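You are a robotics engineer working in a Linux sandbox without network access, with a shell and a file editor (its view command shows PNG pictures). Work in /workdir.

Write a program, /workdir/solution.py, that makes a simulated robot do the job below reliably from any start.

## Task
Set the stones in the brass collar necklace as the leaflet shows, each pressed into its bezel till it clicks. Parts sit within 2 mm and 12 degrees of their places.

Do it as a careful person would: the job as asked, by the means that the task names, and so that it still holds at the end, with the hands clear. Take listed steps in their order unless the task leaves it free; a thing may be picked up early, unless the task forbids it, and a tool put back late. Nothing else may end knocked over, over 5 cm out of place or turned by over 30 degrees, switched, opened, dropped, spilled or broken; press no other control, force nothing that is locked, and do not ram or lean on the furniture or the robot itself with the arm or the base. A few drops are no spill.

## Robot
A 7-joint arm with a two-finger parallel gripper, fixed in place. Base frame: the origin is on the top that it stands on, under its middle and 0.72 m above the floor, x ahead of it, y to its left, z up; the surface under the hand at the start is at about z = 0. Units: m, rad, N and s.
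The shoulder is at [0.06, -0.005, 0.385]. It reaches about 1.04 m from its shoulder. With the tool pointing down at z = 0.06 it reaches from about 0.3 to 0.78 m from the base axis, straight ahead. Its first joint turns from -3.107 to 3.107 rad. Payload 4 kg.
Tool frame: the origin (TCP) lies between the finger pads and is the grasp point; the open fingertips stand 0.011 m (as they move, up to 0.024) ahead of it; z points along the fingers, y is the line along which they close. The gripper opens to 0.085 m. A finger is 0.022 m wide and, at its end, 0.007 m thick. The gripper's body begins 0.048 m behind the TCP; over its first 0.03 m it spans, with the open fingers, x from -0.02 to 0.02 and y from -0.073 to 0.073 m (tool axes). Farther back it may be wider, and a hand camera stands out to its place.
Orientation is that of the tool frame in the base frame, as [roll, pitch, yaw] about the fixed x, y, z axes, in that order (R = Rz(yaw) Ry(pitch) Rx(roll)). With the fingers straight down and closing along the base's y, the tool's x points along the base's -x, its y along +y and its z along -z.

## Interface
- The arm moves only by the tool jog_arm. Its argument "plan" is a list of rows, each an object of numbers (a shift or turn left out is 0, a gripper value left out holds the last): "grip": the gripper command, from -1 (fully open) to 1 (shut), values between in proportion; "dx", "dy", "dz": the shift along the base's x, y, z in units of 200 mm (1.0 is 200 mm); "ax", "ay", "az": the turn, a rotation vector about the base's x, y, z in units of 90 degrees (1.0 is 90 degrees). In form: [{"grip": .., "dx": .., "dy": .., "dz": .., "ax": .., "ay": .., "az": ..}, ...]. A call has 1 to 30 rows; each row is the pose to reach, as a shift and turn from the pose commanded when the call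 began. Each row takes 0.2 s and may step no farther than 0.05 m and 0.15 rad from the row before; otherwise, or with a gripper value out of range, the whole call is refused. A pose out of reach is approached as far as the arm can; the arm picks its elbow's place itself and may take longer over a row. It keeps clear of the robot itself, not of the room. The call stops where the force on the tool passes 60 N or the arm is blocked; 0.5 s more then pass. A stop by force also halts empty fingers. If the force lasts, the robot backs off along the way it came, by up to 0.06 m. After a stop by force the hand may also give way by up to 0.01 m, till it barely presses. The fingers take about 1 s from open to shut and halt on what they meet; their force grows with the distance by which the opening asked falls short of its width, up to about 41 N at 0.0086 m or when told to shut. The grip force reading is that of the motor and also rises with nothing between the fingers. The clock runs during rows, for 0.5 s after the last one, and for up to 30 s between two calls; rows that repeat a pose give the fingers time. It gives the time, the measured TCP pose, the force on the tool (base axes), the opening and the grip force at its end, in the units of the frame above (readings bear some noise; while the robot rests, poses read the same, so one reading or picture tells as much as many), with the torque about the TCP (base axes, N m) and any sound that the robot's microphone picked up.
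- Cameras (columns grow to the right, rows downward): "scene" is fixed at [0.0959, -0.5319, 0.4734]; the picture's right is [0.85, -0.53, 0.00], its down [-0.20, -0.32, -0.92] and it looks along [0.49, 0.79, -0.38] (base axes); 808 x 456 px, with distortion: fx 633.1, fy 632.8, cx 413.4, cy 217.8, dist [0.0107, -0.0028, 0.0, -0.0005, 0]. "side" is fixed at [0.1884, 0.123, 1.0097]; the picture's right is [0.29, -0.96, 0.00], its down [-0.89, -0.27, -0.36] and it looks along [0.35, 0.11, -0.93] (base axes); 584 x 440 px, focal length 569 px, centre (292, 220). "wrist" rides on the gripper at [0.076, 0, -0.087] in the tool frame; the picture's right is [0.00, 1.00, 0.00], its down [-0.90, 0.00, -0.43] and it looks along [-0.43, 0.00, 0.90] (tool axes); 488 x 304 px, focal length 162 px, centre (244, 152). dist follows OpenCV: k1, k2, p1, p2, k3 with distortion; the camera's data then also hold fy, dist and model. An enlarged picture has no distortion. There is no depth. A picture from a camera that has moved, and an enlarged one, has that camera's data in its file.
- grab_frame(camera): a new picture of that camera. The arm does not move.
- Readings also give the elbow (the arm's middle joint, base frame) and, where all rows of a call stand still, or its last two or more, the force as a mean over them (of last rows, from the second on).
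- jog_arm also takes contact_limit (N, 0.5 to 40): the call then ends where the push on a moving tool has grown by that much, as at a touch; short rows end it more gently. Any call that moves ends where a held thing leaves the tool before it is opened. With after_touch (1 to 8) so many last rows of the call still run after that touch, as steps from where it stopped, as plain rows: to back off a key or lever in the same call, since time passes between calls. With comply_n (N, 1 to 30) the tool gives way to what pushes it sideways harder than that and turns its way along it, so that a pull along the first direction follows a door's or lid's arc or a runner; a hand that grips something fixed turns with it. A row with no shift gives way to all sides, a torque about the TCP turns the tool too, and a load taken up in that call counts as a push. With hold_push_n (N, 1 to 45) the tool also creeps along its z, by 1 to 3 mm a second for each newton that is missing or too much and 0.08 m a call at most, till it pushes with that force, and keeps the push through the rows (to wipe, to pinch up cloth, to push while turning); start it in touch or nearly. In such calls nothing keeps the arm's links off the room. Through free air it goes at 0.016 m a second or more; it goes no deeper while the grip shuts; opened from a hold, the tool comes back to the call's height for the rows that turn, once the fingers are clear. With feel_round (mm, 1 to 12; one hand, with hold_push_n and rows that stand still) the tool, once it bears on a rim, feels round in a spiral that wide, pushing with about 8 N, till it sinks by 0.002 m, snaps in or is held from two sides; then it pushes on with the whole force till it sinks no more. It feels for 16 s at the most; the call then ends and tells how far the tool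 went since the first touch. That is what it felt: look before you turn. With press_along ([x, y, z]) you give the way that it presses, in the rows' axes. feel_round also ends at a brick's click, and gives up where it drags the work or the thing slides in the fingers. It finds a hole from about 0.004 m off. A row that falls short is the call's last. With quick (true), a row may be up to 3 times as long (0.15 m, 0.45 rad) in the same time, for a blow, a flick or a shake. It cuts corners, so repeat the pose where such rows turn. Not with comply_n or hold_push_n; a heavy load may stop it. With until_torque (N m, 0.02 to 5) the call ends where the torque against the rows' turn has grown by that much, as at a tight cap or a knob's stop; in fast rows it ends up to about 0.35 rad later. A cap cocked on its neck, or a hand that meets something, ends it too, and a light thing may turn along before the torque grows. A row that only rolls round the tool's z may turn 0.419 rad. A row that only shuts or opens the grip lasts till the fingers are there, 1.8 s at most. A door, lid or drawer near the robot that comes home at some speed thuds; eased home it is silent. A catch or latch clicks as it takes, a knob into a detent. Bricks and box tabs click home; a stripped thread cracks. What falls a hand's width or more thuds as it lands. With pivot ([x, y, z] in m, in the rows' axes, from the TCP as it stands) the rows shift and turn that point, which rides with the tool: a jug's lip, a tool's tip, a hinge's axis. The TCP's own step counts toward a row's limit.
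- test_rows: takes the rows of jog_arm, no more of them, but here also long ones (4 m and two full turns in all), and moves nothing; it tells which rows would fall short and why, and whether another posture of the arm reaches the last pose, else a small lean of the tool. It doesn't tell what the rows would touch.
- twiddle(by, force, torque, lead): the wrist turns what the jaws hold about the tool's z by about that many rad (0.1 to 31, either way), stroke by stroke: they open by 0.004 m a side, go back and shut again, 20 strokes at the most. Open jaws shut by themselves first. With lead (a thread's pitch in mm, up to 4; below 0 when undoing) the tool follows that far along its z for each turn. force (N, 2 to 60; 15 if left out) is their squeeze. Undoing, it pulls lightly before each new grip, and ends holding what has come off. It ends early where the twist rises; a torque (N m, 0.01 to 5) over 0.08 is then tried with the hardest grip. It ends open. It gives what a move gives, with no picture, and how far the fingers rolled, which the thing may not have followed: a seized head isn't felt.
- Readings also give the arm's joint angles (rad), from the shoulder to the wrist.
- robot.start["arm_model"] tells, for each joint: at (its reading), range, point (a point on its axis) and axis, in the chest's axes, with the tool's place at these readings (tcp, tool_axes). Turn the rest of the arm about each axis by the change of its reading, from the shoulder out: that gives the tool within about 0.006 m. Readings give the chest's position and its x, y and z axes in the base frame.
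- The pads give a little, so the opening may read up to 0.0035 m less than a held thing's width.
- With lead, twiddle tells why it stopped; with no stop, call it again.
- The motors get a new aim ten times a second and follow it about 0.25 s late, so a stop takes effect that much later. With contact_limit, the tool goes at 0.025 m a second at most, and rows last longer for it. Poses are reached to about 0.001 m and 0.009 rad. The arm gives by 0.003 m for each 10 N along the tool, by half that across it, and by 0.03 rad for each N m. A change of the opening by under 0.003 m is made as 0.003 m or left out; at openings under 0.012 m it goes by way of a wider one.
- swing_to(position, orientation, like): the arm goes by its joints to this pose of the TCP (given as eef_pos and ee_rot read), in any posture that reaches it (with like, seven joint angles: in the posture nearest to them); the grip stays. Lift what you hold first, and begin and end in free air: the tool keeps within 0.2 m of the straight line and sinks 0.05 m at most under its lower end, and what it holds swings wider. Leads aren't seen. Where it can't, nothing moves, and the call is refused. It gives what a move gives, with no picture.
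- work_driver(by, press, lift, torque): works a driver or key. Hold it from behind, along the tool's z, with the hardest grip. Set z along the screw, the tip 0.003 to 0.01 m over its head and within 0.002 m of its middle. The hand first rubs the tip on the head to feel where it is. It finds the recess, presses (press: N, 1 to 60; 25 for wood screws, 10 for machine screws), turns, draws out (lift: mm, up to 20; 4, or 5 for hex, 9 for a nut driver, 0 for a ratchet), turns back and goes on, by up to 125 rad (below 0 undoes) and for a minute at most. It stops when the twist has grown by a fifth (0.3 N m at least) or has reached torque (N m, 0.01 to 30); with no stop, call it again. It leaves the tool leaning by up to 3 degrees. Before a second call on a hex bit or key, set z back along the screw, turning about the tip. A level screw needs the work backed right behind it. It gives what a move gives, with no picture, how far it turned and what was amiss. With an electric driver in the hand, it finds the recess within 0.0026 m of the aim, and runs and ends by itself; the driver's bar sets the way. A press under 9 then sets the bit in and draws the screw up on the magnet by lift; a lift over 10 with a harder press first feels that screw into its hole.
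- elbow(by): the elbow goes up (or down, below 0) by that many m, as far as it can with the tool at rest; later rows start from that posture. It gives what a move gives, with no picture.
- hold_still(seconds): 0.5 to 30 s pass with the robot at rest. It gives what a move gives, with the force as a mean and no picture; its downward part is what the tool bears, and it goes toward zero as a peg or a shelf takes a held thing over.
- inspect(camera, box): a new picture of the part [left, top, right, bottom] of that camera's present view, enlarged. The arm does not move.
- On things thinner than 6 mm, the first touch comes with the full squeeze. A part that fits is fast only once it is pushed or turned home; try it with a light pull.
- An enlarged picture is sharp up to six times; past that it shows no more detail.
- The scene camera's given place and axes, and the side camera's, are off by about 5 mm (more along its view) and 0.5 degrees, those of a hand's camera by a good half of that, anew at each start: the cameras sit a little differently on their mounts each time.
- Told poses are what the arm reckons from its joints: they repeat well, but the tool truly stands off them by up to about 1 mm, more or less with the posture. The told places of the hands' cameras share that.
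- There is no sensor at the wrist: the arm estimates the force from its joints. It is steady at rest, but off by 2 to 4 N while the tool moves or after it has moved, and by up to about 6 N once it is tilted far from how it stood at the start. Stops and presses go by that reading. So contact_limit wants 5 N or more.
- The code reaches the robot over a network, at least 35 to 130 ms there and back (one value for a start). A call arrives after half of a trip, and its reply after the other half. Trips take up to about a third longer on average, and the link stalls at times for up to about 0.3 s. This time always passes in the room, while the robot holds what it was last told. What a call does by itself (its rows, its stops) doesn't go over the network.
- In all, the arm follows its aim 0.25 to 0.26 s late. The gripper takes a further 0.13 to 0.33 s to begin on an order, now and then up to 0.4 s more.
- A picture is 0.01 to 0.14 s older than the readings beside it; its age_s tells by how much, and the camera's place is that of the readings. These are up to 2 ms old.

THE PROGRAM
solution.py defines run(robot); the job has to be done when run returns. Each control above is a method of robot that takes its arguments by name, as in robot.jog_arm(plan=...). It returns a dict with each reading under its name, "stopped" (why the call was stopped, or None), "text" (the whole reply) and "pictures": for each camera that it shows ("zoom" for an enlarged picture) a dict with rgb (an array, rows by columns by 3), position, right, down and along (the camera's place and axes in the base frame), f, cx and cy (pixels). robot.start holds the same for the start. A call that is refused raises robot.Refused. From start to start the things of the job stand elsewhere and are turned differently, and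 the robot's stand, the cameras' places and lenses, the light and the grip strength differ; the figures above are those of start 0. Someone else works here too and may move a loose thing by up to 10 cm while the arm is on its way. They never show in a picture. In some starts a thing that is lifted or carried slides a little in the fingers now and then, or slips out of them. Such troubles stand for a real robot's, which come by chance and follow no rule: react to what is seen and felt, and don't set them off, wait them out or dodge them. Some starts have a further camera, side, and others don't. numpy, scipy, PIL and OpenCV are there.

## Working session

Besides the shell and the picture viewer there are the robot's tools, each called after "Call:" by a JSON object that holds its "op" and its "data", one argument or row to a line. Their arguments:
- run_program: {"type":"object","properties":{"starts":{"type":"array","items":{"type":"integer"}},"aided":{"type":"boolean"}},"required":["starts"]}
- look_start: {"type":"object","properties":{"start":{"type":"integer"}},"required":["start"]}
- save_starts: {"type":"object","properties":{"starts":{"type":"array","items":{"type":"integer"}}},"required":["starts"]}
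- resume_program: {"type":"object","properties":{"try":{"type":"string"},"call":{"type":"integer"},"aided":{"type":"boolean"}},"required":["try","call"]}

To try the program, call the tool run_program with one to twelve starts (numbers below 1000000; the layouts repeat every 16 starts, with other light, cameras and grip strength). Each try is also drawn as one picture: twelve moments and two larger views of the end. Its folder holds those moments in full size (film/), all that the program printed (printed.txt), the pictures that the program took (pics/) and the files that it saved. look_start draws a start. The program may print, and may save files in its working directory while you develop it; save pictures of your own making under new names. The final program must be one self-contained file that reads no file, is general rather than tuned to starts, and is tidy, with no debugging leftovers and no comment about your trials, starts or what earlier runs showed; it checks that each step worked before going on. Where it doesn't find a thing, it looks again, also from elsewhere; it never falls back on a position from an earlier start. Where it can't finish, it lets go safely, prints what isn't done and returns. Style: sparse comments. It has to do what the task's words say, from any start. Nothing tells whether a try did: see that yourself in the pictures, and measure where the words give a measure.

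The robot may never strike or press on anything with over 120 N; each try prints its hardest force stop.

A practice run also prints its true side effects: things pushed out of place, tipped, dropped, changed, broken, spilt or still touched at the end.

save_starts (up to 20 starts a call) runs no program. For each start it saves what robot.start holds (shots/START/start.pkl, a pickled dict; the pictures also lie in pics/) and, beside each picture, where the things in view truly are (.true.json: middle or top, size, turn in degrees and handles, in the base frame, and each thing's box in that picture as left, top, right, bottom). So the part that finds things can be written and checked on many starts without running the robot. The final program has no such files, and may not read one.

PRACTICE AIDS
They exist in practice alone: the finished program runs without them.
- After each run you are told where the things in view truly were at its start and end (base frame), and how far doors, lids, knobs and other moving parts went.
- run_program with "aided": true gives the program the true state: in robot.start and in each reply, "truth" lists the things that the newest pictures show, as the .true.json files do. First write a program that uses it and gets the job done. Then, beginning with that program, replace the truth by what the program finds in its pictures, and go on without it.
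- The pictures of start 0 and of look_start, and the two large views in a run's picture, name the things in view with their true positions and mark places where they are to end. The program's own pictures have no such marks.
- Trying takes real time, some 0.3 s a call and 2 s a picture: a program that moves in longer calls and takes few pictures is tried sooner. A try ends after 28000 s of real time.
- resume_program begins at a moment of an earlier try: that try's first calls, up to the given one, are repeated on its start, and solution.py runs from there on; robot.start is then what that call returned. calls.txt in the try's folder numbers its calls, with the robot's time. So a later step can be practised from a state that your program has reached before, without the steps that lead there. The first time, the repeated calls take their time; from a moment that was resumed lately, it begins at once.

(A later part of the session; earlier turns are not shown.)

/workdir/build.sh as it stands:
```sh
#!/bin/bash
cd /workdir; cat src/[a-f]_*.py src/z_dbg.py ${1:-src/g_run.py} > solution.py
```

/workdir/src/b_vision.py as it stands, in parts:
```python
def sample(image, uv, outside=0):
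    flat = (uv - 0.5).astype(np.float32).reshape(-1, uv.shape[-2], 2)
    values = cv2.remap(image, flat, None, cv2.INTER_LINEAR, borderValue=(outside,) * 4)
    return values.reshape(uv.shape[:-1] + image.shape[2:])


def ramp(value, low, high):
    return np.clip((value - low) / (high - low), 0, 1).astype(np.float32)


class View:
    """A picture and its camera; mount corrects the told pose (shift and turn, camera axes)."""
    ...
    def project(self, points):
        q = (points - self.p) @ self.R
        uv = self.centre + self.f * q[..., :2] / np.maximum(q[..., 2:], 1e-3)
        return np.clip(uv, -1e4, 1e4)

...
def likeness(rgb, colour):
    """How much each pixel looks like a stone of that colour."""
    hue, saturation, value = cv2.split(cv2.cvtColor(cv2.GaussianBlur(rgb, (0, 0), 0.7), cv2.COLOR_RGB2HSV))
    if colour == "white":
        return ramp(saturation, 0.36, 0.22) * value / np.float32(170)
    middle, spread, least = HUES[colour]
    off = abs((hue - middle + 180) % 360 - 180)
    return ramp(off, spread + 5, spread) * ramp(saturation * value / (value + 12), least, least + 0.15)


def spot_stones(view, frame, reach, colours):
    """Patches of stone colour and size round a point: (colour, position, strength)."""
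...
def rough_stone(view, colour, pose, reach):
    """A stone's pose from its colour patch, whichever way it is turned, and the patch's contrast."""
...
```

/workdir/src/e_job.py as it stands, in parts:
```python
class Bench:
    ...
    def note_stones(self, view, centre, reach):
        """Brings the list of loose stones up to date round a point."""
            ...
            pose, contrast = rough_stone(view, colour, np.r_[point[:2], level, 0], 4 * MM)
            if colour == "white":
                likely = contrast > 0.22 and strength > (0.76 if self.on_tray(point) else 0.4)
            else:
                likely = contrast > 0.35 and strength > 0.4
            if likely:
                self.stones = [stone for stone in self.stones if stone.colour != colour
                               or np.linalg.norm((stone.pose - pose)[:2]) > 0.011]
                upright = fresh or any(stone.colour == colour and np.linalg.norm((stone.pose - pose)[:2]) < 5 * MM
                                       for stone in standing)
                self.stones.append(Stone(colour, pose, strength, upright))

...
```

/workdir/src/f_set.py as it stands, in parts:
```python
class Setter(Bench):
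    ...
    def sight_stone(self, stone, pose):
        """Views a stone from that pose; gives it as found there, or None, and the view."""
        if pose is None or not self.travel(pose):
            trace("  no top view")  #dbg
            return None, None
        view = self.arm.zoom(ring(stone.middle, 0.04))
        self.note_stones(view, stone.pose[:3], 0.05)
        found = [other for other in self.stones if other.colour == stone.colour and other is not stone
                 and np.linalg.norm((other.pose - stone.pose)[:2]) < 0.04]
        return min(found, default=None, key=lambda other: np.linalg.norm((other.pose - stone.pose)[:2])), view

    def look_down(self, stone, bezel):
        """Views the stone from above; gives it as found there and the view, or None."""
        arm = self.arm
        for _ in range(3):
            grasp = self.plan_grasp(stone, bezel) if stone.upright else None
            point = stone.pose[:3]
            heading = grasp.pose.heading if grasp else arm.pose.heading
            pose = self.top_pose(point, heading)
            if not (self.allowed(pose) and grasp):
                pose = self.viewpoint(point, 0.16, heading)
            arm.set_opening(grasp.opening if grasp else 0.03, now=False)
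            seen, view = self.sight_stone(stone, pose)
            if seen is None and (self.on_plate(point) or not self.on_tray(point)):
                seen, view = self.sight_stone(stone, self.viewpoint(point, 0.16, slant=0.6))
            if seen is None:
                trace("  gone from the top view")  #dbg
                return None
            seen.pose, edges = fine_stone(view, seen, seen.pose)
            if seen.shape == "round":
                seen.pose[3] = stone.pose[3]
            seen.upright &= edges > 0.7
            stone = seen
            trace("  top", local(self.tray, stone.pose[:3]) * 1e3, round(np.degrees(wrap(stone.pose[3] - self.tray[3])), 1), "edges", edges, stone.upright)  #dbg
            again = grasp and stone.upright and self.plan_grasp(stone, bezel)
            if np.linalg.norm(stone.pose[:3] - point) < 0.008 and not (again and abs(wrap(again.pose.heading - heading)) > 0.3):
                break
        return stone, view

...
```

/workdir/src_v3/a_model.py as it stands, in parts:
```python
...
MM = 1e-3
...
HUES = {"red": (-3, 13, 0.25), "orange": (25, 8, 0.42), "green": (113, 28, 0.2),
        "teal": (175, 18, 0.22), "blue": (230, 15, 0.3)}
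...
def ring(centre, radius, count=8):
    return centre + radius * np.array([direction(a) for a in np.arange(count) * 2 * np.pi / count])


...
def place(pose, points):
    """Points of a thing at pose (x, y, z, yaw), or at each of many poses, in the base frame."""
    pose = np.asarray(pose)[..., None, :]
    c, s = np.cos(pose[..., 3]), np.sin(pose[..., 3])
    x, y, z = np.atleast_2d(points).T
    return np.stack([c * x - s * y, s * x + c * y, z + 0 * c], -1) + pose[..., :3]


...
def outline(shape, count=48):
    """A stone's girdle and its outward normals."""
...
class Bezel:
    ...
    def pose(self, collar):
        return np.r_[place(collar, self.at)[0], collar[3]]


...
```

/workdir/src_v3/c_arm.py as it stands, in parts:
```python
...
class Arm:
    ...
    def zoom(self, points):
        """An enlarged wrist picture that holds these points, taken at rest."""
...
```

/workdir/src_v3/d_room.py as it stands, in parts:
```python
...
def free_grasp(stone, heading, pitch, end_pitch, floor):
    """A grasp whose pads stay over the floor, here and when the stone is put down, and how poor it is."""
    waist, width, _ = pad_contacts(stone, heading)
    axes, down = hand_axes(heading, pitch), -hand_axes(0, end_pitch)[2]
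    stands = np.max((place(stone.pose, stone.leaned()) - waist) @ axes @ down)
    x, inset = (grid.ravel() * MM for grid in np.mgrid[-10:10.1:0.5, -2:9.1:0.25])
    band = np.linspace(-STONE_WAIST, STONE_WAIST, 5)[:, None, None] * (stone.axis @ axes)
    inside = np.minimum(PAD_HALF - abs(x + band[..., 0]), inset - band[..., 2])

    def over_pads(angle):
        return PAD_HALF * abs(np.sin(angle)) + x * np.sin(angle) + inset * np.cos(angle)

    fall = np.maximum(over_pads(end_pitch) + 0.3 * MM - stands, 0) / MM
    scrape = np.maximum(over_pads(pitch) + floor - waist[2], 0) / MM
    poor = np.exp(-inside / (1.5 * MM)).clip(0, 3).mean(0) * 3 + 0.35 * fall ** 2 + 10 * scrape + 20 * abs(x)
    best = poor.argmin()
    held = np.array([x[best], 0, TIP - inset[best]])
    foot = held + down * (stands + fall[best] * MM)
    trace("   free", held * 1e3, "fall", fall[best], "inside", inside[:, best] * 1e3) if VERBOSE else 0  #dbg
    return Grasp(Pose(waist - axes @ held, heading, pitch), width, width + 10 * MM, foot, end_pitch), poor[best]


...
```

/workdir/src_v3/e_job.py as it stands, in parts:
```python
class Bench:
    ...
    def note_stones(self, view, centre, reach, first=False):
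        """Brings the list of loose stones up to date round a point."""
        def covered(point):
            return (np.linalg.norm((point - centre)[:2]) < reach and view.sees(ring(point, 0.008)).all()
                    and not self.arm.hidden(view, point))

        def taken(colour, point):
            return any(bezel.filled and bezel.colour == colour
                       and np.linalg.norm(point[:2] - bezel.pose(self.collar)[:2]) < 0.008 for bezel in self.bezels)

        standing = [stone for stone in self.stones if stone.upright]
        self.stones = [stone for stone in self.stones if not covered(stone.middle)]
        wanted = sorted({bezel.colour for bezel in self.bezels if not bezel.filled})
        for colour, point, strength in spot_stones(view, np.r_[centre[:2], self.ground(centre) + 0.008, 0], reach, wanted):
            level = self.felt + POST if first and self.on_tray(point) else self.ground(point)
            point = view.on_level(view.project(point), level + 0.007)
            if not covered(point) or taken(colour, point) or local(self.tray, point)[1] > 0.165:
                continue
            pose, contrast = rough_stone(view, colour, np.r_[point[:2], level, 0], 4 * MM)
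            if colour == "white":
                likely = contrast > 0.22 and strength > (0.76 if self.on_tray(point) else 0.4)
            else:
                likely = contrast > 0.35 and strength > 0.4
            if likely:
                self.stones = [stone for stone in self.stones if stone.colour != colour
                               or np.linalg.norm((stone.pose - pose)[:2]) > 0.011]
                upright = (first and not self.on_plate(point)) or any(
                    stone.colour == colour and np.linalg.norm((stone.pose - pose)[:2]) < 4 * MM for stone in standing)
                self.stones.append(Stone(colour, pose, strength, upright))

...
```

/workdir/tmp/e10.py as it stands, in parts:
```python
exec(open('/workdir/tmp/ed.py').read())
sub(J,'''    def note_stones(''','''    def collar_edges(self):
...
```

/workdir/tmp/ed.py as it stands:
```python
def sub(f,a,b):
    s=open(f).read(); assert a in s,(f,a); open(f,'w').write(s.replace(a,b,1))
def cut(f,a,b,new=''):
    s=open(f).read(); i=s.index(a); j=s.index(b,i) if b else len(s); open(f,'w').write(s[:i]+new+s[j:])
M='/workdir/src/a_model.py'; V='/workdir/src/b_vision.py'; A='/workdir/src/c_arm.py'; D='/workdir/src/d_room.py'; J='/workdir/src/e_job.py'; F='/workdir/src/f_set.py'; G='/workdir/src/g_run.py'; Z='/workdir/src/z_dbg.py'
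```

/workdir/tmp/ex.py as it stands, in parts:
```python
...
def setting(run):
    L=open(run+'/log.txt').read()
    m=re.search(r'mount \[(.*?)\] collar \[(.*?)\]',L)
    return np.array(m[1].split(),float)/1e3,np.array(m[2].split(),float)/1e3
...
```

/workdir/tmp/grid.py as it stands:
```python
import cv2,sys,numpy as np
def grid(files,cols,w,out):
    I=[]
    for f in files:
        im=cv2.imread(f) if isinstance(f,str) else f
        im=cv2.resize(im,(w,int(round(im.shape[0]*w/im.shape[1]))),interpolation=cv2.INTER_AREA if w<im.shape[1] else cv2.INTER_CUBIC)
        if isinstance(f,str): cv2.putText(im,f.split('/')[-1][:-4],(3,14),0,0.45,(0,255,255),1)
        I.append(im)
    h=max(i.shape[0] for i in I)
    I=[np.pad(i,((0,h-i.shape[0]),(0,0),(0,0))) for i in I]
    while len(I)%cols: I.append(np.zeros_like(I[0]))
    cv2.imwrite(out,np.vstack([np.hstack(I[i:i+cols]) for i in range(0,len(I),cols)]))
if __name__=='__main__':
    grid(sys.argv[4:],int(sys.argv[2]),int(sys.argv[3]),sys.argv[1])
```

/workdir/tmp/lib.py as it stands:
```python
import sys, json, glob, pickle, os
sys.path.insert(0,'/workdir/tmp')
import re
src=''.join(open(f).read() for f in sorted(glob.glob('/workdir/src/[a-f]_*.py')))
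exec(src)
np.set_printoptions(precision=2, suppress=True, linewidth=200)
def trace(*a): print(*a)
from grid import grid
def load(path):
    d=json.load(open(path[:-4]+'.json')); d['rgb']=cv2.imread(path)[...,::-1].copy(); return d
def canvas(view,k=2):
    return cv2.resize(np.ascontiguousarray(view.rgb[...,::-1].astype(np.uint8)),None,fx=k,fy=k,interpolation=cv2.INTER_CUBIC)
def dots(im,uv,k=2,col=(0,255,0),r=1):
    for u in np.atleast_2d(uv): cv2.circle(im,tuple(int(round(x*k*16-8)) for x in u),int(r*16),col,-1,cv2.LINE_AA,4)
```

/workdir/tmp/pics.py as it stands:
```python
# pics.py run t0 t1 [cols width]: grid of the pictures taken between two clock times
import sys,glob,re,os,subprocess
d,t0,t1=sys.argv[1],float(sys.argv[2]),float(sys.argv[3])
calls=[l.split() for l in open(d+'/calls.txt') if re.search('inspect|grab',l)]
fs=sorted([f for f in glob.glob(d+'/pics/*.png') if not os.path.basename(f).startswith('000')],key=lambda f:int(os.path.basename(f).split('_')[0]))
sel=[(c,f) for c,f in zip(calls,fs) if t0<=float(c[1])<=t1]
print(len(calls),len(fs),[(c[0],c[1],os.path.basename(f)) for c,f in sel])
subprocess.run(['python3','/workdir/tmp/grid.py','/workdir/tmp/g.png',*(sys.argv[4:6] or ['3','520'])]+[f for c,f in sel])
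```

```bash
cd /workdir; cat > tmp/e1.py <<'EOF'
exec(open('/workdir/tmp/ed.py').read())
sub(D,'''    foot = held + down * (stands + fall[best] * MM)
''','''    middle = (stone.middle - waist) @ axes
    foot = held + middle + down * (stands + fall[best] * MM - middle @ down)
''')
sub(J,"(stone.pose - pose)[:2]) < 5 * MM\n","(stone.pose - pose)[:2]) < 4 * MM\n")
EOF
python3 tmp/e1.py; ./build.sh; python3 tmp/pics.py runs/030_start35 807 822 3 520
```

```text
132 132 [('666', '811.8', '720_zoom.png'), ('669', '814.0', '724_zoom.png'), ('672', '816.5', '727_zoom.png')]
```

View /workdir/tmp/g.png

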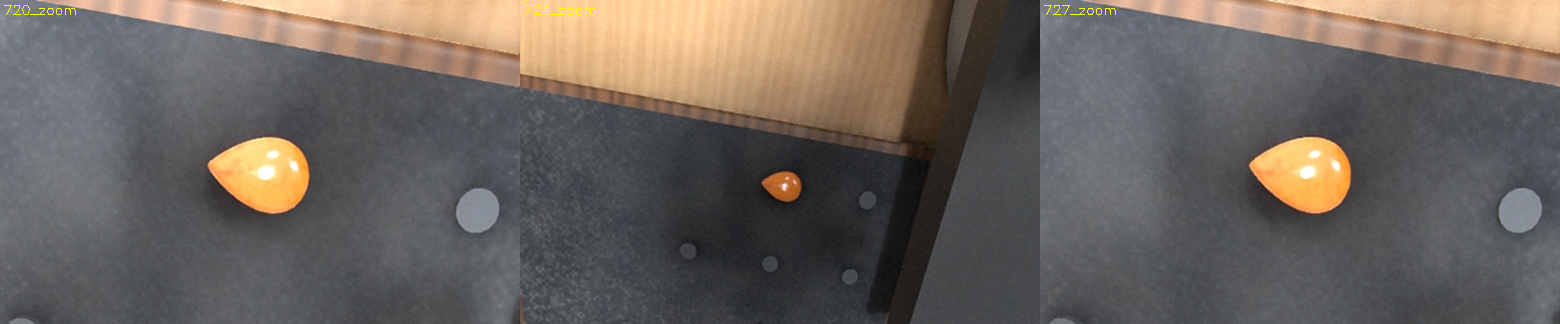

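```bash
cd /workdir/tmp; cat > t1.py <<'EOF'
exec(open('/workdir/tmp/ex.py').read().split("if __name__")[0])
run='/workdir/runs/030_start35'
mount,collar=setting(run)
for n in (720,724,727):
    v=View(load(f'{run}/pics/{n}_zoom.png'),mount)
    m=place(collar,[0.2547,-0.0426,0.0098])[0]
    pts=place(np.r_[m,collar[3]],np.vstack([outline('drop')[0]*k for k in (0.3,0.5,0.7,0.85)]))
    hsv=cv2.cvtColor(cv2.GaussianBlur(v.rgb,(0,0),0.7),cv2.COLOR_RGB2HSV)
    s=sample(hsv,v.project(pts))
    print(np.percentile(s,[10,50,90],axis=0).T, sample(likeness(v.rgb,'orange'),v.project(pts)).mean())
    print([(c,s) for c,p,s in spot_stones(v,np.r_[m,0],0.05,['orange'])], rough_stone(v,'orange',np.r_[m[:2],m[2]-0.006,0],0.004)[1])
# hue histogram of saturated warm pixels by brightness, over many pictures
import random
random.seed(1)
fs=glob.glob('/workdir/runs/030_*/pics/*zoom.png'); random.shuffle(fs)
H={k:np.zeros(30) for k in ('lo','mid','clip')}
for f in fs[:500]:
    h,s,v=cv2.split(cv2.cvtColor(cv2.GaussianBlur(cv2.imread(f)[...,::-1].astype(np.float32),(0,0),0.7),cv2.COLOR_RGB2HSV))
    for k,m in (('lo',v<200),('mid',(v>=200)&(v<245)),('clip',v>=245)):
        H[k]+=np.histogram(h[m&(s>0.5)],np.arange(0,61,2))[0]
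print(np.arange(0,60,2))
for k in H: print(k,(H[k]/1000).astype(int))
EOF
python3 t1.py
```

```text
[[ 32.01  38.36  45.09]
 [  0.36   0.6    0.66]
 [251.83 254.17 254.92]] 0.24419074
[('orange', 0.3585774600505829)] 0.5427329896979265
[[ 22.13  24.61  26.16]
 [  0.49   0.76   0.82]
 [162.45 182.99 211.03]] 0.883091
[('orange', 0.9976392984390259)] 0.7003590075422627
[[ 31.05  35.93  40.24]
 [  0.43   0.63   0.68]
 [251.91 254.25 254.89]] 0.43837097
[('orange', 0.6330234408378601)] 0.6439274741037961
[ 0  2  4  6  8 10 12 14 16 18 20 22 24 26 28 30 32 34 36 38 40 42 44 46 48 50 52 54 56 58]
lo [ 122  215   84   32   16   11   10   10   13   27   85  170  247  241  162   95  133  302  989 1933 1796 1360  652  279   40   11    4    2    1    1]
mid [ 39  40  22   3   1   1   0   0   0   0   1   9  44  70  68  28   5   1   4 118 288 772 577 319 161  65  16   0   0   0]
clip [  5  13   8   1   0   0   0   0   0   0   0   0   1   7  14  13   5   4   3   5  50 103 176 183 186 113  50  29   8   2]
```

```bash
cd /workdir; cat > tmp/e1.py <<'EOF'
exec(open('/workdir/tmp/ed.py').read())
sub(V,'''    middle, spread, least = HUES[colour]
''','''    if colour == "orange":
        # Overexposed orange turns yellow.
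        hue -= 5 * ramp(value, 246, 254)
    middle, spread, least = HUES[colour]
''')
cut(F,"        view = self.arm.zoom(ring(stone.middle, 0.04))","\n    def look_down",'''        # A wider picture is exposed differently.
        for radius in (0.04, 0.1):
            view = self.arm.zoom(ring(stone.middle, radius))
            self.note_stones(view, stone.pose[:3], 0.05)
            found = [other for other in self.stones if other.colour == stone.colour and other is not stone
                     and np.linalg.norm((other.pose - stone.pose)[:2]) < 0.04]
            if found:
                return min(found, key=lambda other: np.linalg.norm((other.pose - stone.pose)[:2])), view
        return None, None
''')
EOF
python3 tmp/e1.py; ./build.sh; cd tmp; python3 t1.py | head -12
```

```text
[[ 32.01  38.36  45.09]
 [  0.36   0.6    0.66]
 [251.83 254.17 254.92]] 0.57780343
[('orange', 0.7809994220733643)] 0.7165341008183034
[[ 22.13  24.61  26.16]
 [  0.49   0.76   0.82]
 [162.45 182.99 211.03]] 0.883091
[('orange', 0.9976392984390259)] 0.7003590075422627
[[ 31.05  35.93  40.24]
 [  0.43   0.63   0.68]
 [251.91 254.25 254.89]] 0.7305719
[('orange', 0.9929386973381042)] 0.811254602870555
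```

Call:
{"op": "run_program", "data": {
  "starts": [35,38,40,44,45,46,47,51,54,56,67,72]
}}

```text
start 35: the program ran to its end; ended at 824 s after 689 calls; force stops 0; side effects: none; picture: runs/031_start35/film.png
truly, at the start (base frame, m): red round stone middle [0.142, 0.529, 0.034], turned -90.0 degrees; white round stone middle [0.202, 0.239, 0.034], turned -90.0 degrees; red round stone middle [0.142, 0.184, 0.034], turned -90.0 degrees; white round stone middle [0.262, 0.584, 0.034], turned -90.0 degrees; red round stone middle [0.202, 0.584, 0.034], turned -90.0 degrees; white round stone middle [0.142, 0.639, 0.034], turned -90.0 degrees; red round stone middle [0.262, 0.184, 0.034], turned -90.0 degrees; teal oval stone middle [0.142, 0.129, 0.034], turned -90.0 degrees; blue square stone middle [0.202, 0.184, 0.034], turned -90.0 degrees; teal oval stone middle [0.142, 0.584, 0.034], turned -90.0 degrees; blue square stone middle [0.262, 0.639, 0.034], turned -90.0 degrees; teal oval stone middle [0.202, 0.639, 0.034], turned -90.0 degrees; orange drop stone middle [0.142, 0.239, 0.034], turned -90.0 degrees; green drop stone middle [0.202, 0.529, 0.034], turned -90.0 degrees; orange drop stone middle [0.202, 0.129, 0.034], turned -90.0 degrees; collar necklace leaflet middle [0.522, 0.384, 0.133], turned -90.0 degrees
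truly, at the end (base frame, m): red round stone middle [0.249, 0.451, 0.031], turned -60.0 degrees; white round stone middle [0.215, 0.385, 0.031], turned -150.0 degrees; red round stone middle [0.249, 0.319, 0.031], turned -180.0 degrees; white round stone middle [0.231, 0.433, 0.031], turned -49.0 degrees; red round stone middle [0.219, 0.411, 0.031], turned -150.0 degrees; white round stone middle [0.231, 0.337, 0.031], turned -105.0 degrees; red round stone middle [0.219, 0.36, 0.031], turned -105.0 degrees; teal oval stone middle [0.206, 0.319, 0.031], turned -90.0 degrees; blue square stone middle [0.191, 0.351, 0.031], turned -90.0 degrees; teal oval stone middle [0.207, 0.451, 0.031], turned -91.0 degrees; blue square stone middle [0.191, 0.42, 0.031], turned -90.0 degrees; teal oval stone middle [0.185, 0.385, 0.031], turned -90.0 degrees; orange drop stone middle [0.156, 0.42, 0.031], turned -89.0 degrees; green drop stone middle [0.152, 0.385, 0.031], turned -89.0 degrees; orange drop stone middle [0.156, 0.35, 0.031], turned -90.0 degrees; brass collar middle [0.245, 0.385, 0.027], turned -90.0 degrees
15 of 15 stones clicked home.

start 38: the program ran to its end; ended at 733 s after 619 calls; force stops 0; side effects: none; picture: runs/031_start38/film.png
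truly, at the start (base frame, m): red round stone middle [0.51, 0.238, 0.034], turned -135.0 degrees; white round stone middle [0.347, -0.009, 0.034], turned -135.0 degrees; red round stone middle [0.266, -0.006, 0.034], turned -135.0 degrees; white round stone middle [0.634, 0.192, 0.034], turned -135.0 degrees; red round stone middle [0.591, 0.235, 0.034], turned -135.0 degrees; white round stone middle [0.588, 0.316, 0.034], turned -135.0 degrees; red round stone middle [0.351, -0.091, 0.034], turned -135.0 degrees; teal oval stone middle [0.227, -0.045, 0.034], turned -135.0 degrees; blue square stone middle [0.308, -0.048, 0.034], turned -135.0 degrees; teal oval stone middle [0.549, 0.277, 0.034], turned -135.0 degrees; blue square stone middle [0.673, 0.231, 0.034], turned -135.0 degrees; teal oval stone middle [0.63, 0.274, 0.034], turned -135.0 degrees; orange drop stone middle [0.305, 0.033, 0.034], turned -135.0 degrees; green drop stone middle [0.552, 0.196, 0.034], turned -135.0 degrees; orange drop stone middle [0.269, -0.087, 0.034], turned -135.0 degrees; brass collar middle [0.48, 0.063, 0.027], turned -135.0 degrees
truly, at the end (base frame, m): red round stone middle [0.531, 0.107, 0.031], turned -165.0 degrees; white round stone middle [0.46, 0.084, 0.031], turned -30.0 degrees; red round stone middle [0.437, 0.013, 0.031], turned -89.0 degrees; white round stone middle [0.505, 0.107, 0.031], turned -75.0 degrees; red round stone middle [0.481, 0.099, 0.031], turned -136.0 degrees; white round stone middle [0.437, 0.039, 0.031], turned -165.0 degrees; red round stone middle [0.445, 0.063, 0.031], turned -120.0 degrees; teal oval stone middle [0.407, 0.044, 0.031], turned -134.0 degrees; blue square stone middle [0.418, 0.077, 0.031], turned -135.0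 degrees; teal oval stone middle [0.501, 0.136, 0.031], turned -134.0 degrees; blue square stone middle [0.467, 0.126, 0.031], turned -135.0 degrees; teal oval stone middle [0.439, 0.105, 0.031], turned -135.0 degrees; orange drop stone middle [0.444, 0.15, 0.031], turned -135.0 degrees; green drop stone middle [0.416, 0.129, 0.031], turned -135.0 degrees; orange drop stone middle [0.394, 0.101, 0.031], turned -135.0 degrees; brass collar middle [0.481, 0.063, 0.027], turned -135.0 degrees
15 of 15 stones clicked home.

start 40: the program ran to its end; ended at 1498 s after 1140 calls; force stops 0; side effects: none; picture: runs/031_start40/film.png
truly, at the start (base frame, m): red round stone middle [0.142, 0.529, 0.034], turned -90.0 degrees; white round stone middle [0.202, 0.239, 0.034], turned -90.0 degrees; red round stone middle [0.142, 0.184, 0.034], turned -90.0 degrees; white round stone middle [0.262, 0.584, 0.034], turned -90.0 degrees; red round stone middle [0.202, 0.584, 0.034], turned -90.0 degrees; white round stone middle [0.142, 0.639, 0.034], turned -90.0 degrees; red round stone middle [0.262, 0.184, 0.034], turned -90.0 degrees; teal oval stone middle [0.142, 0.129, 0.034], turned -90.0 degrees; blue square stone middle [0.202, 0.184, 0.034], turned -90.0 degrees; teal oval stone middle [0.142, 0.584, 0.034], turned -90.0 degrees; blue square stone middle [0.262, 0.639, 0.034], turned -90.0 degrees; teal oval stone middle [0.202, 0.639, 0.034], turned -90.0 degrees; orange drop stone middle [0.142, 0.239, 0.034], turned -90.0 degrees; green drop stone middle [0.202, 0.529, 0.034], turned -90.0 degrees; orange drop stone middle [0.202, 0.129, 0.034], turned -90.0 degrees; collar necklace leaflet middle [0.518, 0.4, 0.133], turned -90.0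 degrees
truly, at the end (base frame, m): red round stone middle [0.401, 0.46, 0.047], turned 24.0 degrees; white round stone middle [0.342, 0.416, 0.041], turned -176.0 degrees; red round stone middle [0.342, 0.341, 0.042], turned 153.0 degrees; white round stone middle [0.377, 0.452, 0.044], turned -117.0 degrees; red round stone middle [0.357, 0.436, 0.042], turned -116.0 degrees; white round stone middle [0.334, 0.366, 0.041], turned -133.0 degrees; red round stone middle [0.334, 0.391, 0.04], turned -132.0 degrees; teal oval stone middle [0.333, 0.319, 0.03], turned 34.0 degrees; blue square stone middle [0.305, 0.396, 0.037], turned -113.0 degrees; teal oval stone middle [0.305, 0.361, 0.038], turned -113.0 degrees; blue square stone middle [0.336, 0.458, 0.039], turned -117.0 degrees; teal oval stone middle [0.2, 0.638, 0.034], turned -90.0 degrees; orange drop stone middle [0.14, 0.238, 0.034], turned -90.0 degrees; green drop stone middle [0.2, 0.528, 0.034], turned -90.0 degrees; orange drop stone middle [0.2, 0.128, 0.034], turned -90.0 degrees; collar necklace project board middle [0.245, 0.383, 0.016], turned -90.0 degrees
Stopped: the collar was lost from sight
Not done: the red round stone at -66 mm is not set.
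Not done: the teal oval stone at -66 mm is not set.
Not done: the orange drop stone at -35 mm is not set.
Not done: the green drop stone at +0 mm is not set.
Not done: the orange drop stone at +35 mm is not set.
10 of 15 stones clicked home.

start 44: the program ran to its end; ended at 932 s after 759 calls; force stops 0; side effects: none; picture: runs/031_start44/film.png
truly, at the start (base frame, m): red round stone middle [0.51, 0.309, 0.034], turned -135.0 degrees; white round stone middle [0.347, 0.062, 0.034], turned -135.0 degrees; red round stone middle [0.266, 0.065, 0.034], turned -135.0 degrees; white round stone middle [0.634, 0.263, 0.034], turned -135.0 degrees; red round stone middle [0.591, 0.305, 0.034], turned -135.0 degrees; white round stone middle [0.588, 0.387, 0.034], turned -135.0 degrees; red round stone middle [0.351, -0.02, 0.034], turned -135.0 degrees; teal oval stone middle [0.227, 0.026, 0.034], turned -135.0 degrees; blue square stone middle [0.308, 0.023, 0.034], turned -135.0 degrees; teal oval stone middle [0.549, 0.348, 0.034], turned -135.0 degrees; blue square stone middle [0.672, 0.302, 0.034], turned -135.0 degrees; teal oval stone middle [0.63, 0.344, 0.034], turned -135.0 degrees; orange drop stone middle [0.305, 0.104, 0.034], turned -135.0 degrees; green drop stone middle [0.552, 0.267, 0.034], turned -135.0 degrees; orange drop stone middle [0.269, -0.016, 0.034], turned -135.0 degrees; brass collar middle [0.48, 0.134, 0.027], turned -135.0 degrees
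truly, at the end (base frame, m): red round stone middle [0.529, 0.178, 0.031], turned -105.0 degrees; white round stone middle [0.458, 0.155, 0.031], turned -45.0 degrees; red round stone middle [0.435, 0.084, 0.031], turned -63.0 degrees; white round stone middle [0.503, 0.178, 0.031], turned -121.0 degrees; red round stone middle [0.479, 0.17, 0.031], turned -97.0 degrees; white round stone middle [0.435, 0.11, 0.031], turned -150.0 degrees; red round stone middle [0.443, 0.134, 0.031], turned -136.0 degrees; teal oval stone middle [0.405, 0.115, 0.031], turned -136.0 degrees; blue square stone middle [0.416, 0.148, 0.031], turned -45.0 degrees; teal oval stone middle [0.499, 0.208, 0.031], turned -136.0 degrees; blue square stone middle [0.465, 0.197, 0.031], turned -135.0 degrees; teal oval stone middle [0.437, 0.176, 0.031], turned -136.0 degrees; orange drop stone middle [0.442, 0.221, 0.031], turned -135.0 degrees; green drop stone middle [0.414, 0.2, 0.031], turned -136.0 degrees; orange drop stone middle [0.392, 0.172, 0.031], turned -135.0 degrees; brass collar middle [0.479, 0.134, 0.027], turned -135.0 degrees
15 of 15 stones clicked home.

start 45: the program ran to its end; ended at 788 s after 642 calls; force stops 0; side effects: none; picture: runs/031_start45/film.png
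truly, at the start (base frame, m): red round stone middle [0.581, 0.309, 0.034], turned -135.0 degrees; white round stone middle [0.418, 0.061, 0.034], turned -135.0 degrees; red round stone middle [0.337, 0.065, 0.034], turned -135.0 degrees; white round stone middle [0.704, 0.263, 0.034], turned -135.0 degrees; red round stone middle [0.662, 0.305, 0.034], turned -135.0 degrees; white round stone middle [0.658, 0.387, 0.034], turned -135.0 degrees; red round stone middle [0.421, -0.02, 0.034], turned -135.0 degrees; teal oval stone middle [0.298, 0.026, 0.034], turned -135.0 degrees; blue square stone middle [0.379, 0.023, 0.034], turned -135.0 degrees; teal oval stone middle [0.619, 0.348, 0.034], turned -135.0 degrees; blue square stone middle [0.743, 0.302, 0.034], turned -135.0 degrees; teal oval stone middle [0.701, 0.344, 0.034], turned -135.0 degrees; orange drop stone middle [0.375, 0.104, 0.034], turned -135.0 degrees; green drop stone middle [0.623, 0.266, 0.034], turned -135.0 degrees; orange drop stone middle [0.34, -0.016, 0.034], turned -135.0 degrees; brass collar middle [0.551, 0.133, 0.027], turned -135.0 degrees
truly, at the end (base frame, m): red round stone middle [0.602, 0.178, 0.031], turned -164.0 degrees; white round stone middle [0.531, 0.155, 0.031], turned -75.0 degrees; red round stone middle [0.508, 0.084, 0.031], turned -180.0 degrees; white round stone middle [0.576, 0.178, 0.031], turned -90.0 degrees; red round stone middle [0.552, 0.17, 0.031], turned -135.0 degrees; white round stone middle [0.508, 0.11, 0.031], turned -135.0 degrees; red round stone middle [0.516, 0.134, 0.031], turned -105.0 degrees; teal oval stone middle [0.479, 0.114, 0.031], turned -135.0 degrees; blue square stone middle [0.49, 0.148, 0.031], turned -135.0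 degrees; teal oval stone middle [0.572, 0.208, 0.031], turned -135.0 degrees; blue square stone middle [0.538, 0.197, 0.031], turned 135.0 degrees; teal oval stone middle [0.51, 0.176, 0.031], turned -145.0 degrees; orange drop stone middle [0.515, 0.221, 0.031], turned -135.0 degrees; green drop stone middle [0.487, 0.199, 0.031], turned -135.0 degrees; orange drop stone middle [0.465, 0.171, 0.031], turned -135.0 degrees; brass collar middle [0.553, 0.134, 0.027], turned -135.0 degrees
15 of 15 stones clicked home.

start 46: the program ran to its end; ended at 855 s after 679 calls; force stops 0; side effects: none; picture: runs/031_start46/film.png
truly, at the start (base frame, m): red round stone middle [0.545, 0.344, 0.034], turned -135.0 degrees; white round stone middle [0.383, 0.097, 0.034], turned -135.0 degrees; red round stone middle [0.301, 0.1, 0.034], turned -135.0 degrees; white round stone middle [0.669, 0.298, 0.034], turned -135.0 degrees; red round stone middle [0.627, 0.341, 0.034], turned -135.0 degrees; white round stone middle [0.623, 0.422, 0.034], turned -135.0 degrees; red round stone middle [0.386, 0.015, 0.034], turned -135.0 degrees; teal oval stone middle [0.262, 0.061, 0.034], turned -135.0 degrees; blue square stone middle [0.344, 0.058, 0.034], turned -135.0 degrees; teal oval stone middle [0.584, 0.383, 0.034], turned -135.0 degrees; blue square stone middle [0.708, 0.337, 0.034], turned -135.0 degrees; teal oval stone middle [0.665, 0.38, 0.034], turned -135.0 degrees; orange drop stone middle [0.34, 0.139, 0.034], turned -135.0 degrees; green drop stone middle [0.588, 0.302, 0.034], turned -135.0 degrees; orange drop stone middle [0.305, 0.019, 0.034], turned -135.0 degrees; collar necklace leaflet middle [0.711, -0.027, 0.133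], turned -135.0 degrees
truly, at the end (base frame, m): red round stone middle [0.567, 0.213, 0.031], turned -104.0 degrees; white round stone middle [0.496, 0.19, 0.031], turned -89.0 degrees; red round stone middle [0.473, 0.119, 0.031], turned -107.0 degrees; white round stone middle [0.541, 0.213, 0.031], turned -120.0 degrees; red round stone middle [0.517, 0.205, 0.031], turned -119.0 degrees; white round stone middle [0.473, 0.145, 0.031], turned -135.0 degrees; red round stone middle [0.481, 0.169, 0.031], turned -60.0 degrees; teal oval stone middle [0.443, 0.15, 0.031], turned -135.0 degrees; blue square stone middle [0.454, 0.183, 0.031], turned -135.0 degrees; teal oval stone middle [0.536, 0.243, 0.031], turned -135.0 degrees; blue square stone middle [0.503, 0.232, 0.031], turned -135.0 degrees; teal oval stone middle [0.475, 0.211, 0.031], turned -135.0 degrees; orange drop stone middle [0.479, 0.257, 0.031], turned -136.0 degrees; green drop stone middle [0.451, 0.235, 0.031], turned -136.0 degrees; orange drop stone middle [0.43, 0.207, 0.031], turned -136.0 degrees; brass collar middle [0.517, 0.169, 0.027], turned -135.0 degrees
15 of 15 stones clicked home.

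start 47: the program ran to its end; ended at 1002 s after 794 calls; force stops 0; side effects: none; picture: runs/031_start47/film.png
truly, at the start (base frame, m): red round stone middle [0.545, 0.344, 0.034], turned -135.0 degrees; white round stone middle [0.383, 0.097, 0.034], turned -135.0 degrees; red round stone middle [0.301, 0.1, 0.034], turned -135.0 degrees; white round stone middle [0.669, 0.298, 0.034], turned -135.0 degrees; red round stone middle [0.627, 0.341, 0.034], turned -135.0 degrees; white round stone middle [0.623, 0.422, 0.034], turned -135.0 degrees; red round stone middle [0.386, 0.015, 0.034], turned -135.0 degrees; teal oval stone middle [0.262, 0.061, 0.034], turned -135.0 degrees; blue square stone middle [0.344, 0.058, 0.034], turned -135.0 degrees; teal oval stone middle [0.584, 0.383, 0.034], turned -135.0 degrees; blue square stone middle [0.708, 0.337, 0.034], turned -135.0 degrees; teal oval stone middle [0.665, 0.38, 0.034], turned -135.0 degrees; orange drop stone middle [0.34, 0.139, 0.034], turned -135.0 degrees; green drop stone middle [0.588, 0.302, 0.034], turned -135.0 degrees; orange drop stone middle [0.305, 0.019, 0.034], turned -135.0 degrees; brass collar middle [0.516, 0.169, 0.027], turned -135.0 degrees
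truly, at the end (base frame, m): red round stone middle [0.566, 0.214, 0.031], turned -103.0 degrees; white round stone middle [0.495, 0.191, 0.031], turned -88.0 degrees; red round stone middle [0.472, 0.12, 0.031], turned -107.0 degrees; white round stone middle [0.541, 0.214, 0.031], turned -120.0 degrees; red round stone middle [0.516, 0.206, 0.031], turned -118.0 degrees; white round stone middle [0.472, 0.146, 0.031], turned -135.0 degrees; red round stone middle [0.48, 0.17, 0.031], turned -60.0 degrees; teal oval stone middle [0.443, 0.151, 0.031], turned -136.0 degrees; blue square stone middle [0.453, 0.184, 0.031], turned -135.0 degrees; teal oval stone middle [0.536, 0.243, 0.031], turned -135.0 degrees; blue square stone middle [0.503, 0.233, 0.031], turned -135.0 degrees; teal oval stone middle [0.474, 0.212, 0.031], turned -136.0 degrees; orange drop stone middle [0.479, 0.257, 0.031], turned -134.0 degrees; green drop stone middle [0.451, 0.236, 0.031], turned -136.0 degrees; orange drop stone middle [0.429, 0.208, 0.031], turned -135.0 degrees; brass collar middle [0.517, 0.169, 0.027], turned -135.0 degrees
15 of 15 stones clicked home.

start 51: the program ran to its end; ended at 831 s after 658 calls; force stops 0; side effects: none; picture: runs/031_start51/film.png
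truly, at the start (base frame, m): red round stone middle [0.142, 0.529, 0.034], turned -90.0 degrees; white round stone middle [0.202, 0.239, 0.034], turned -90.0 degrees; red round stone middle [0.142, 0.184, 0.034], turned -90.0 degrees; white round stone middle [0.262, 0.584, 0.034], turned -90.0 degrees; red round stone middle [0.202, 0.584, 0.034], turned -90.0 degrees; white round stone middle [0.142, 0.639, 0.034], turned -90.0 degrees; red round stone middle [0.262, 0.184, 0.034], turned -90.0 degrees; teal oval stone middle [0.142, 0.129, 0.034], turned -90.0 degrees; blue square stone middle [0.202, 0.184, 0.034], turned -90.0 degrees; teal oval stone middle [0.142, 0.584, 0.034], turned -90.0 degrees; blue square stone middle [0.262, 0.639, 0.034], turned -90.0 degrees; teal oval stone middle [0.202, 0.639, 0.034], turned -90.0 degrees; orange drop stone middle [0.142, 0.239, 0.034], turned -90.0 degrees; green drop stone middle [0.202, 0.529, 0.034], turned -90.0 degrees; orange drop stone middle [0.202, 0.129, 0.034], turned -90.0 degrees
truly, at the end (base frame, m): red round stone middle [0.248, 0.451, 0.031], turned -60.0 degrees; white round stone middle [0.214, 0.385, 0.031], turned -150.0 degrees; red round stone middle [0.247, 0.319, 0.031], turned -179.0 degrees; white round stone middle [0.23, 0.433, 0.031], turned -61.0 degrees; red round stone middle [0.218, 0.41, 0.031], turned -91.0 degrees; white round stone middle [0.229, 0.337, 0.031], turned -105.0 degrees; red round stone middle [0.218, 0.36, 0.031], turned -105.0 degrees; teal oval stone middle [0.205, 0.319, 0.031], turned -91.0 degrees; blue square stone middle [0.189, 0.351, 0.031], turned -90.0 degrees; teal oval stone middle [0.206, 0.451, 0.031], turned -90.0 degrees; blue square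 stone middle [0.19, 0.42, 0.031], turned -90.0 degrees; teal oval stone middle [0.184, 0.385, 0.031], turned -91.0 degrees; orange drop stone middle [0.155, 0.42, 0.031], turned -89.0 degrees; green drop stone middle [0.151, 0.385, 0.031], turned -90.0 degrees; orange drop stone middle [0.155, 0.35, 0.031], turned -90.0 degrees; brass collar middle [0.244, 0.385, 0.027], turned -90.0 degrees
15 of 15 stones clicked home.

start 54: the program ran to its end; ended at 781 s after 615 calls; force stops 0; side effects: none; picture: runs/031_start54/film.png
truly, at the start (base frame, m): red round stone middle [0.51, 0.238, 0.034], turned -135.0 degrees; white round stone middle [0.347, -0.009, 0.034], turned -135.0 degrees; red round stone middle [0.266, -0.006, 0.034], turned -135.0 degrees; white round stone middle [0.634, 0.192, 0.034], turned -135.0 degrees; red round stone middle [0.591, 0.235, 0.034], turned -135.0 degrees; white round stone middle [0.588, 0.316, 0.034], turned -135.0 degrees; red round stone middle [0.351, -0.091, 0.034], turned -135.0 degrees; teal oval stone middle [0.227, -0.045, 0.034], turned -135.0 degrees; blue square stone middle [0.308, -0.048, 0.034], turned -135.0 degrees; teal oval stone middle [0.549, 0.277, 0.034], turned -135.0 degrees; blue square stone middle [0.672, 0.231, 0.034], turned -135.0 degrees; teal oval stone middle [0.63, 0.274, 0.034], turned -135.0 degrees; orange drop stone middle [0.305, 0.033, 0.034], turned -135.0 degrees; green drop stone middle [0.552, 0.196, 0.034], turned -135.0 degrees; orange drop stone middle [0.269, -0.087, 0.034], turned -135.0 degrees; brass collar middle [0.48, 0.063, 0.027], turned -135.0 degrees
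truly, at the end (base frame, m): red round stone middle [0.531, 0.108, 0.031], turned -165.0 degrees; white round stone middle [0.46, 0.085, 0.031], turned -30.0 degrees; red round stone middle [0.436, 0.014, 0.031], turned -90.0 degrees; white round stone middle [0.505, 0.108, 0.031], turned -75.0 degrees; red round stone middle [0.48, 0.1, 0.031], turned -135.0 degrees; white round stone middle [0.437, 0.04, 0.031], turned -165.0 degrees; red round stone middle [0.445, 0.064, 0.031], turned -120.0 degrees; teal oval stone middle [0.407, 0.045, 0.031], turned -135.0 degrees; blue square stone middle [0.418, 0.078, 0.031], turned -135.0 degrees; teal oval stone middle [0.5, 0.137, 0.031], turned -136.0 degrees; blue square stone middle [0.467, 0.127, 0.031], turned -136.0 degrees; teal oval stone middle [0.439, 0.106, 0.031], turned -136.0 degrees; orange drop stone middle [0.443, 0.151, 0.031], turned -135.0 degrees; green drop stone middle [0.415, 0.13, 0.031], turned -135.0 degrees; orange drop stone middle [0.393, 0.102, 0.031], turned -135.0 degrees; brass collar middle [0.481, 0.064, 0.027], turned -135.0 degrees
15 of 15 stones clicked home.

start 56: the program ran to its end; ended at 1167 s after 920 calls; force stops 0; side effects: none; picture: runs/031_start56/film.png
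truly, at the start (base frame, m): red round stone middle [0.142, 0.529, 0.034], turned -90.0 degrees; white round stone middle [0.202, 0.239, 0.034], turned -90.0 degrees; red round stone middle [0.142, 0.184, 0.034], turned -90.0 degrees; white round stone middle [0.262, 0.584, 0.034], turned -90.0 degrees; red round stone middle [0.202, 0.584, 0.034], turned -90.0 degrees; white round stone middle [0.142, 0.639, 0.034], turned -90.0 degrees; red round stone middle [0.262, 0.184, 0.034], turned -90.0 degrees; teal oval stone middle [0.142, 0.129, 0.034], turned -90.0 degrees; blue square stone middle [0.202, 0.184, 0.034], turned -90.0 degrees; teal oval stone middle [0.142, 0.584, 0.034], turned -90.0 degrees; blue square stone middle [0.262, 0.639, 0.034], turned -90.0 degrees; teal oval stone middle [0.202, 0.639, 0.034], turned -90.0 degrees; orange drop stone middle [0.142, 0.239, 0.034], turned -90.0 degrees; green drop stone middle [0.202, 0.529, 0.034], turned -90.0 degrees; orange drop stone middle [0.202, 0.129, 0.034], turned -90.0 degrees; collar necklace leaflet middle [0.518, 0.4, 0.133], turned -90.0 degrees
truly, at the end (base frame, m): red round stone middle [0.252, 0.448, 0.031], turned -62.0 degrees; white round stone middle [0.214, 0.383, 0.031], turned -154.0 degrees; red round stone middle [0.245, 0.315, 0.031], turned 179.0 degrees; white round stone middle [0.233, 0.431, 0.031], turned -78.0 degrees; red round stone middle [0.22, 0.408, 0.031], turned 164.0 degrees; white round stone middle [0.228, 0.334, 0.031], turned -107.0 degrees; red round stone middle [0.217, 0.358, 0.031], turned -85.0 degrees; teal oval stone middle [0.203, 0.318, 0.031], turned -94.0 degrees; blue square stone middle [0.188, 0.35, 0.031], turned -90.0 degrees; teal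 oval stone middle [0.209, 0.45, 0.031], turned -93.0 degrees; blue square stone middle [0.192, 0.419, 0.031], turned -93.0 degrees; teal oval stone middle [0.185, 0.385, 0.031], turned -98.0 degrees; orange drop stone middle [0.158, 0.421, 0.031], turned -90.0 degrees; green drop stone middle [0.152, 0.386, 0.031], turned -90.0 degrees; orange drop stone middle [0.154, 0.351, 0.031], turned -90.0 degrees; brass collar middle [0.245, 0.382, 0.027], turned -93.0 degrees
15 of 15 stones clicked home.

start 67: the program ran to its end; ended at 850 s after 659 calls; force stops 0; side effects: none; picture: runs/031_start67/film.png
truly, at the start (base frame, m): red round stone middle [0.142, 0.529, 0.034], turned -90.0 degrees; white round stone middle [0.202, 0.239, 0.034], turned -90.0 degrees; red round stone middle [0.142, 0.184, 0.034], turned -90.0 degrees; white round stone middle [0.262, 0.584, 0.034], turned -90.0 degrees; red round stone middle [0.202, 0.584, 0.034], turned -90.0 degrees; white round stone middle [0.142, 0.639, 0.034], turned -90.0 degrees; red round stone middle [0.262, 0.184, 0.034], turned -90.0 degrees; teal oval stone middle [0.142, 0.129, 0.034], turned -90.0 degrees; blue square stone middle [0.202, 0.184, 0.034], turned -90.0 degrees; teal oval stone middle [0.142, 0.584, 0.034], turned -90.0 degrees; blue square stone middle [0.262, 0.639, 0.034], turned -90.0 degrees; teal oval stone middle [0.202, 0.639, 0.034], turned -90.0 degrees; orange drop stone middle [0.142, 0.239, 0.034], turned -90.0 degrees; green drop stone middle [0.202, 0.529, 0.034], turned -90.0 degrees; orange drop stone middle [0.202, 0.129, 0.034], turned -90.0 degrees; brass collar middle [0.245, 0.384, 0.027], turned -90.0 degrees
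truly, at the end (base frame, m): red round stone middle [0.249, 0.452, 0.031], turned -59.0 degrees; white round stone middle [0.215, 0.385, 0.031], turned -149.0 degrees; red round stone middle [0.249, 0.319, 0.031], turned 4.0 degrees; white round stone middle [0.231, 0.433, 0.031], turned -74.0 degrees; red round stone middle [0.219, 0.411, 0.031], turned -91.0 degrees; white round stone middle [0.231, 0.337, 0.031], turned -105.0 degrees; red round stone middle [0.219, 0.36, 0.031], turned -104.0 degrees; teal oval stone middle [0.207, 0.319, 0.031], turned -89.0 degrees; blue square stone middle [0.191, 0.351, 0.031], turned -90.0 degrees; teal oval stone middle [0.207, 0.451, 0.031], turned -91.0 degrees; blue square stone middle [0.191, 0.42, 0.031], turned -90.0 degrees; teal oval stone middle [0.185, 0.385, 0.031], turned -90.0 degrees; orange drop stone middle [0.157, 0.42, 0.031], turned -89.0 degrees; green drop stone middle [0.152, 0.385, 0.031], turned -90.0 degrees; orange drop stone middle [0.157, 0.35, 0.031], turned -89.0 degrees; brass collar middle [0.245, 0.385, 0.027], turned -90.0 degrees
15 of 15 stones clicked home.

start 72: the program ran to its end; ended at 1123 s after 947 calls; force stops 0; side effects: none; picture: runs/031_start72/film.png
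truly, at the start (base frame, m): red round stone middle [0.142, 0.529, 0.034], turned -90.0 degrees; white round stone middle [0.202, 0.239, 0.034], turned -90.0 degrees; red round stone middle [0.142, 0.184, 0.034], turned -90.0 degrees; white round stone middle [0.262, 0.584, 0.034], turned -90.0 degrees; red round stone middle [0.202, 0.584, 0.034], turned -90.0 degrees; white round stone middle [0.142, 0.639, 0.034], turned -90.0 degrees; red round stone middle [0.262, 0.184, 0.034], turned -90.0 degrees; teal oval stone middle [0.142, 0.129, 0.034], turned -90.0 degrees; blue square stone middle [0.202, 0.184, 0.034], turned -90.0 degrees; teal oval stone middle [0.142, 0.584, 0.034], turned -90.0 degrees; blue square stone middle [0.262, 0.639, 0.034], turned -90.0 degrees; teal oval stone middle [0.202, 0.639, 0.034], turned -90.0 degrees; orange drop stone middle [0.142, 0.239, 0.034], turned -90.0 degrees; green drop stone middle [0.202, 0.529, 0.034], turned -90.0 degrees; orange drop stone middle [0.202, 0.129, 0.034], turned -90.0 degrees; brass collar middle [0.245, 0.384, 0.027], turned -90.0 degrees
truly, at the end (base frame, m): red round stone middle [0.249, 0.452, 0.031], turned -59.0 degrees; white round stone middle [0.214, 0.385, 0.031], turned 14.0 degrees; red round stone middle [0.248, 0.319, 0.031], turned -179.0 degrees; white round stone middle [0.23, 0.434, 0.031], turned -76.0 degrees; red round stone middle [0.218, 0.411, 0.031], turned -74.0 degrees; white round stone middle [0.23, 0.337, 0.031], turned -104.0 degrees; red round stone middle [0.218, 0.36, 0.031], turned -79.0 degrees; teal oval stone middle [0.205, 0.32, 0.031], turned -91.0 degrees; blue square stone middle [0.19, 0.351, 0.031], turned -90.0 degrees; teal oval stone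 middle [0.206, 0.451, 0.031], turned -89.0 degrees; blue square stone middle [0.19, 0.42, 0.031], turned -90.0 degrees; teal oval stone middle [0.184, 0.386, 0.031], turned -90.0 degrees; orange drop stone middle [0.156, 0.421, 0.031], turned -89.0 degrees; green drop stone middle [0.151, 0.386, 0.031], turned -90.0 degrees; orange drop stone middle [0.155, 0.351, 0.031], turned -89.0 degrees; brass collar middle [0.245, 0.385, 0.027], turned -90.0 degrees
15 of 15 stones clicked home.
```

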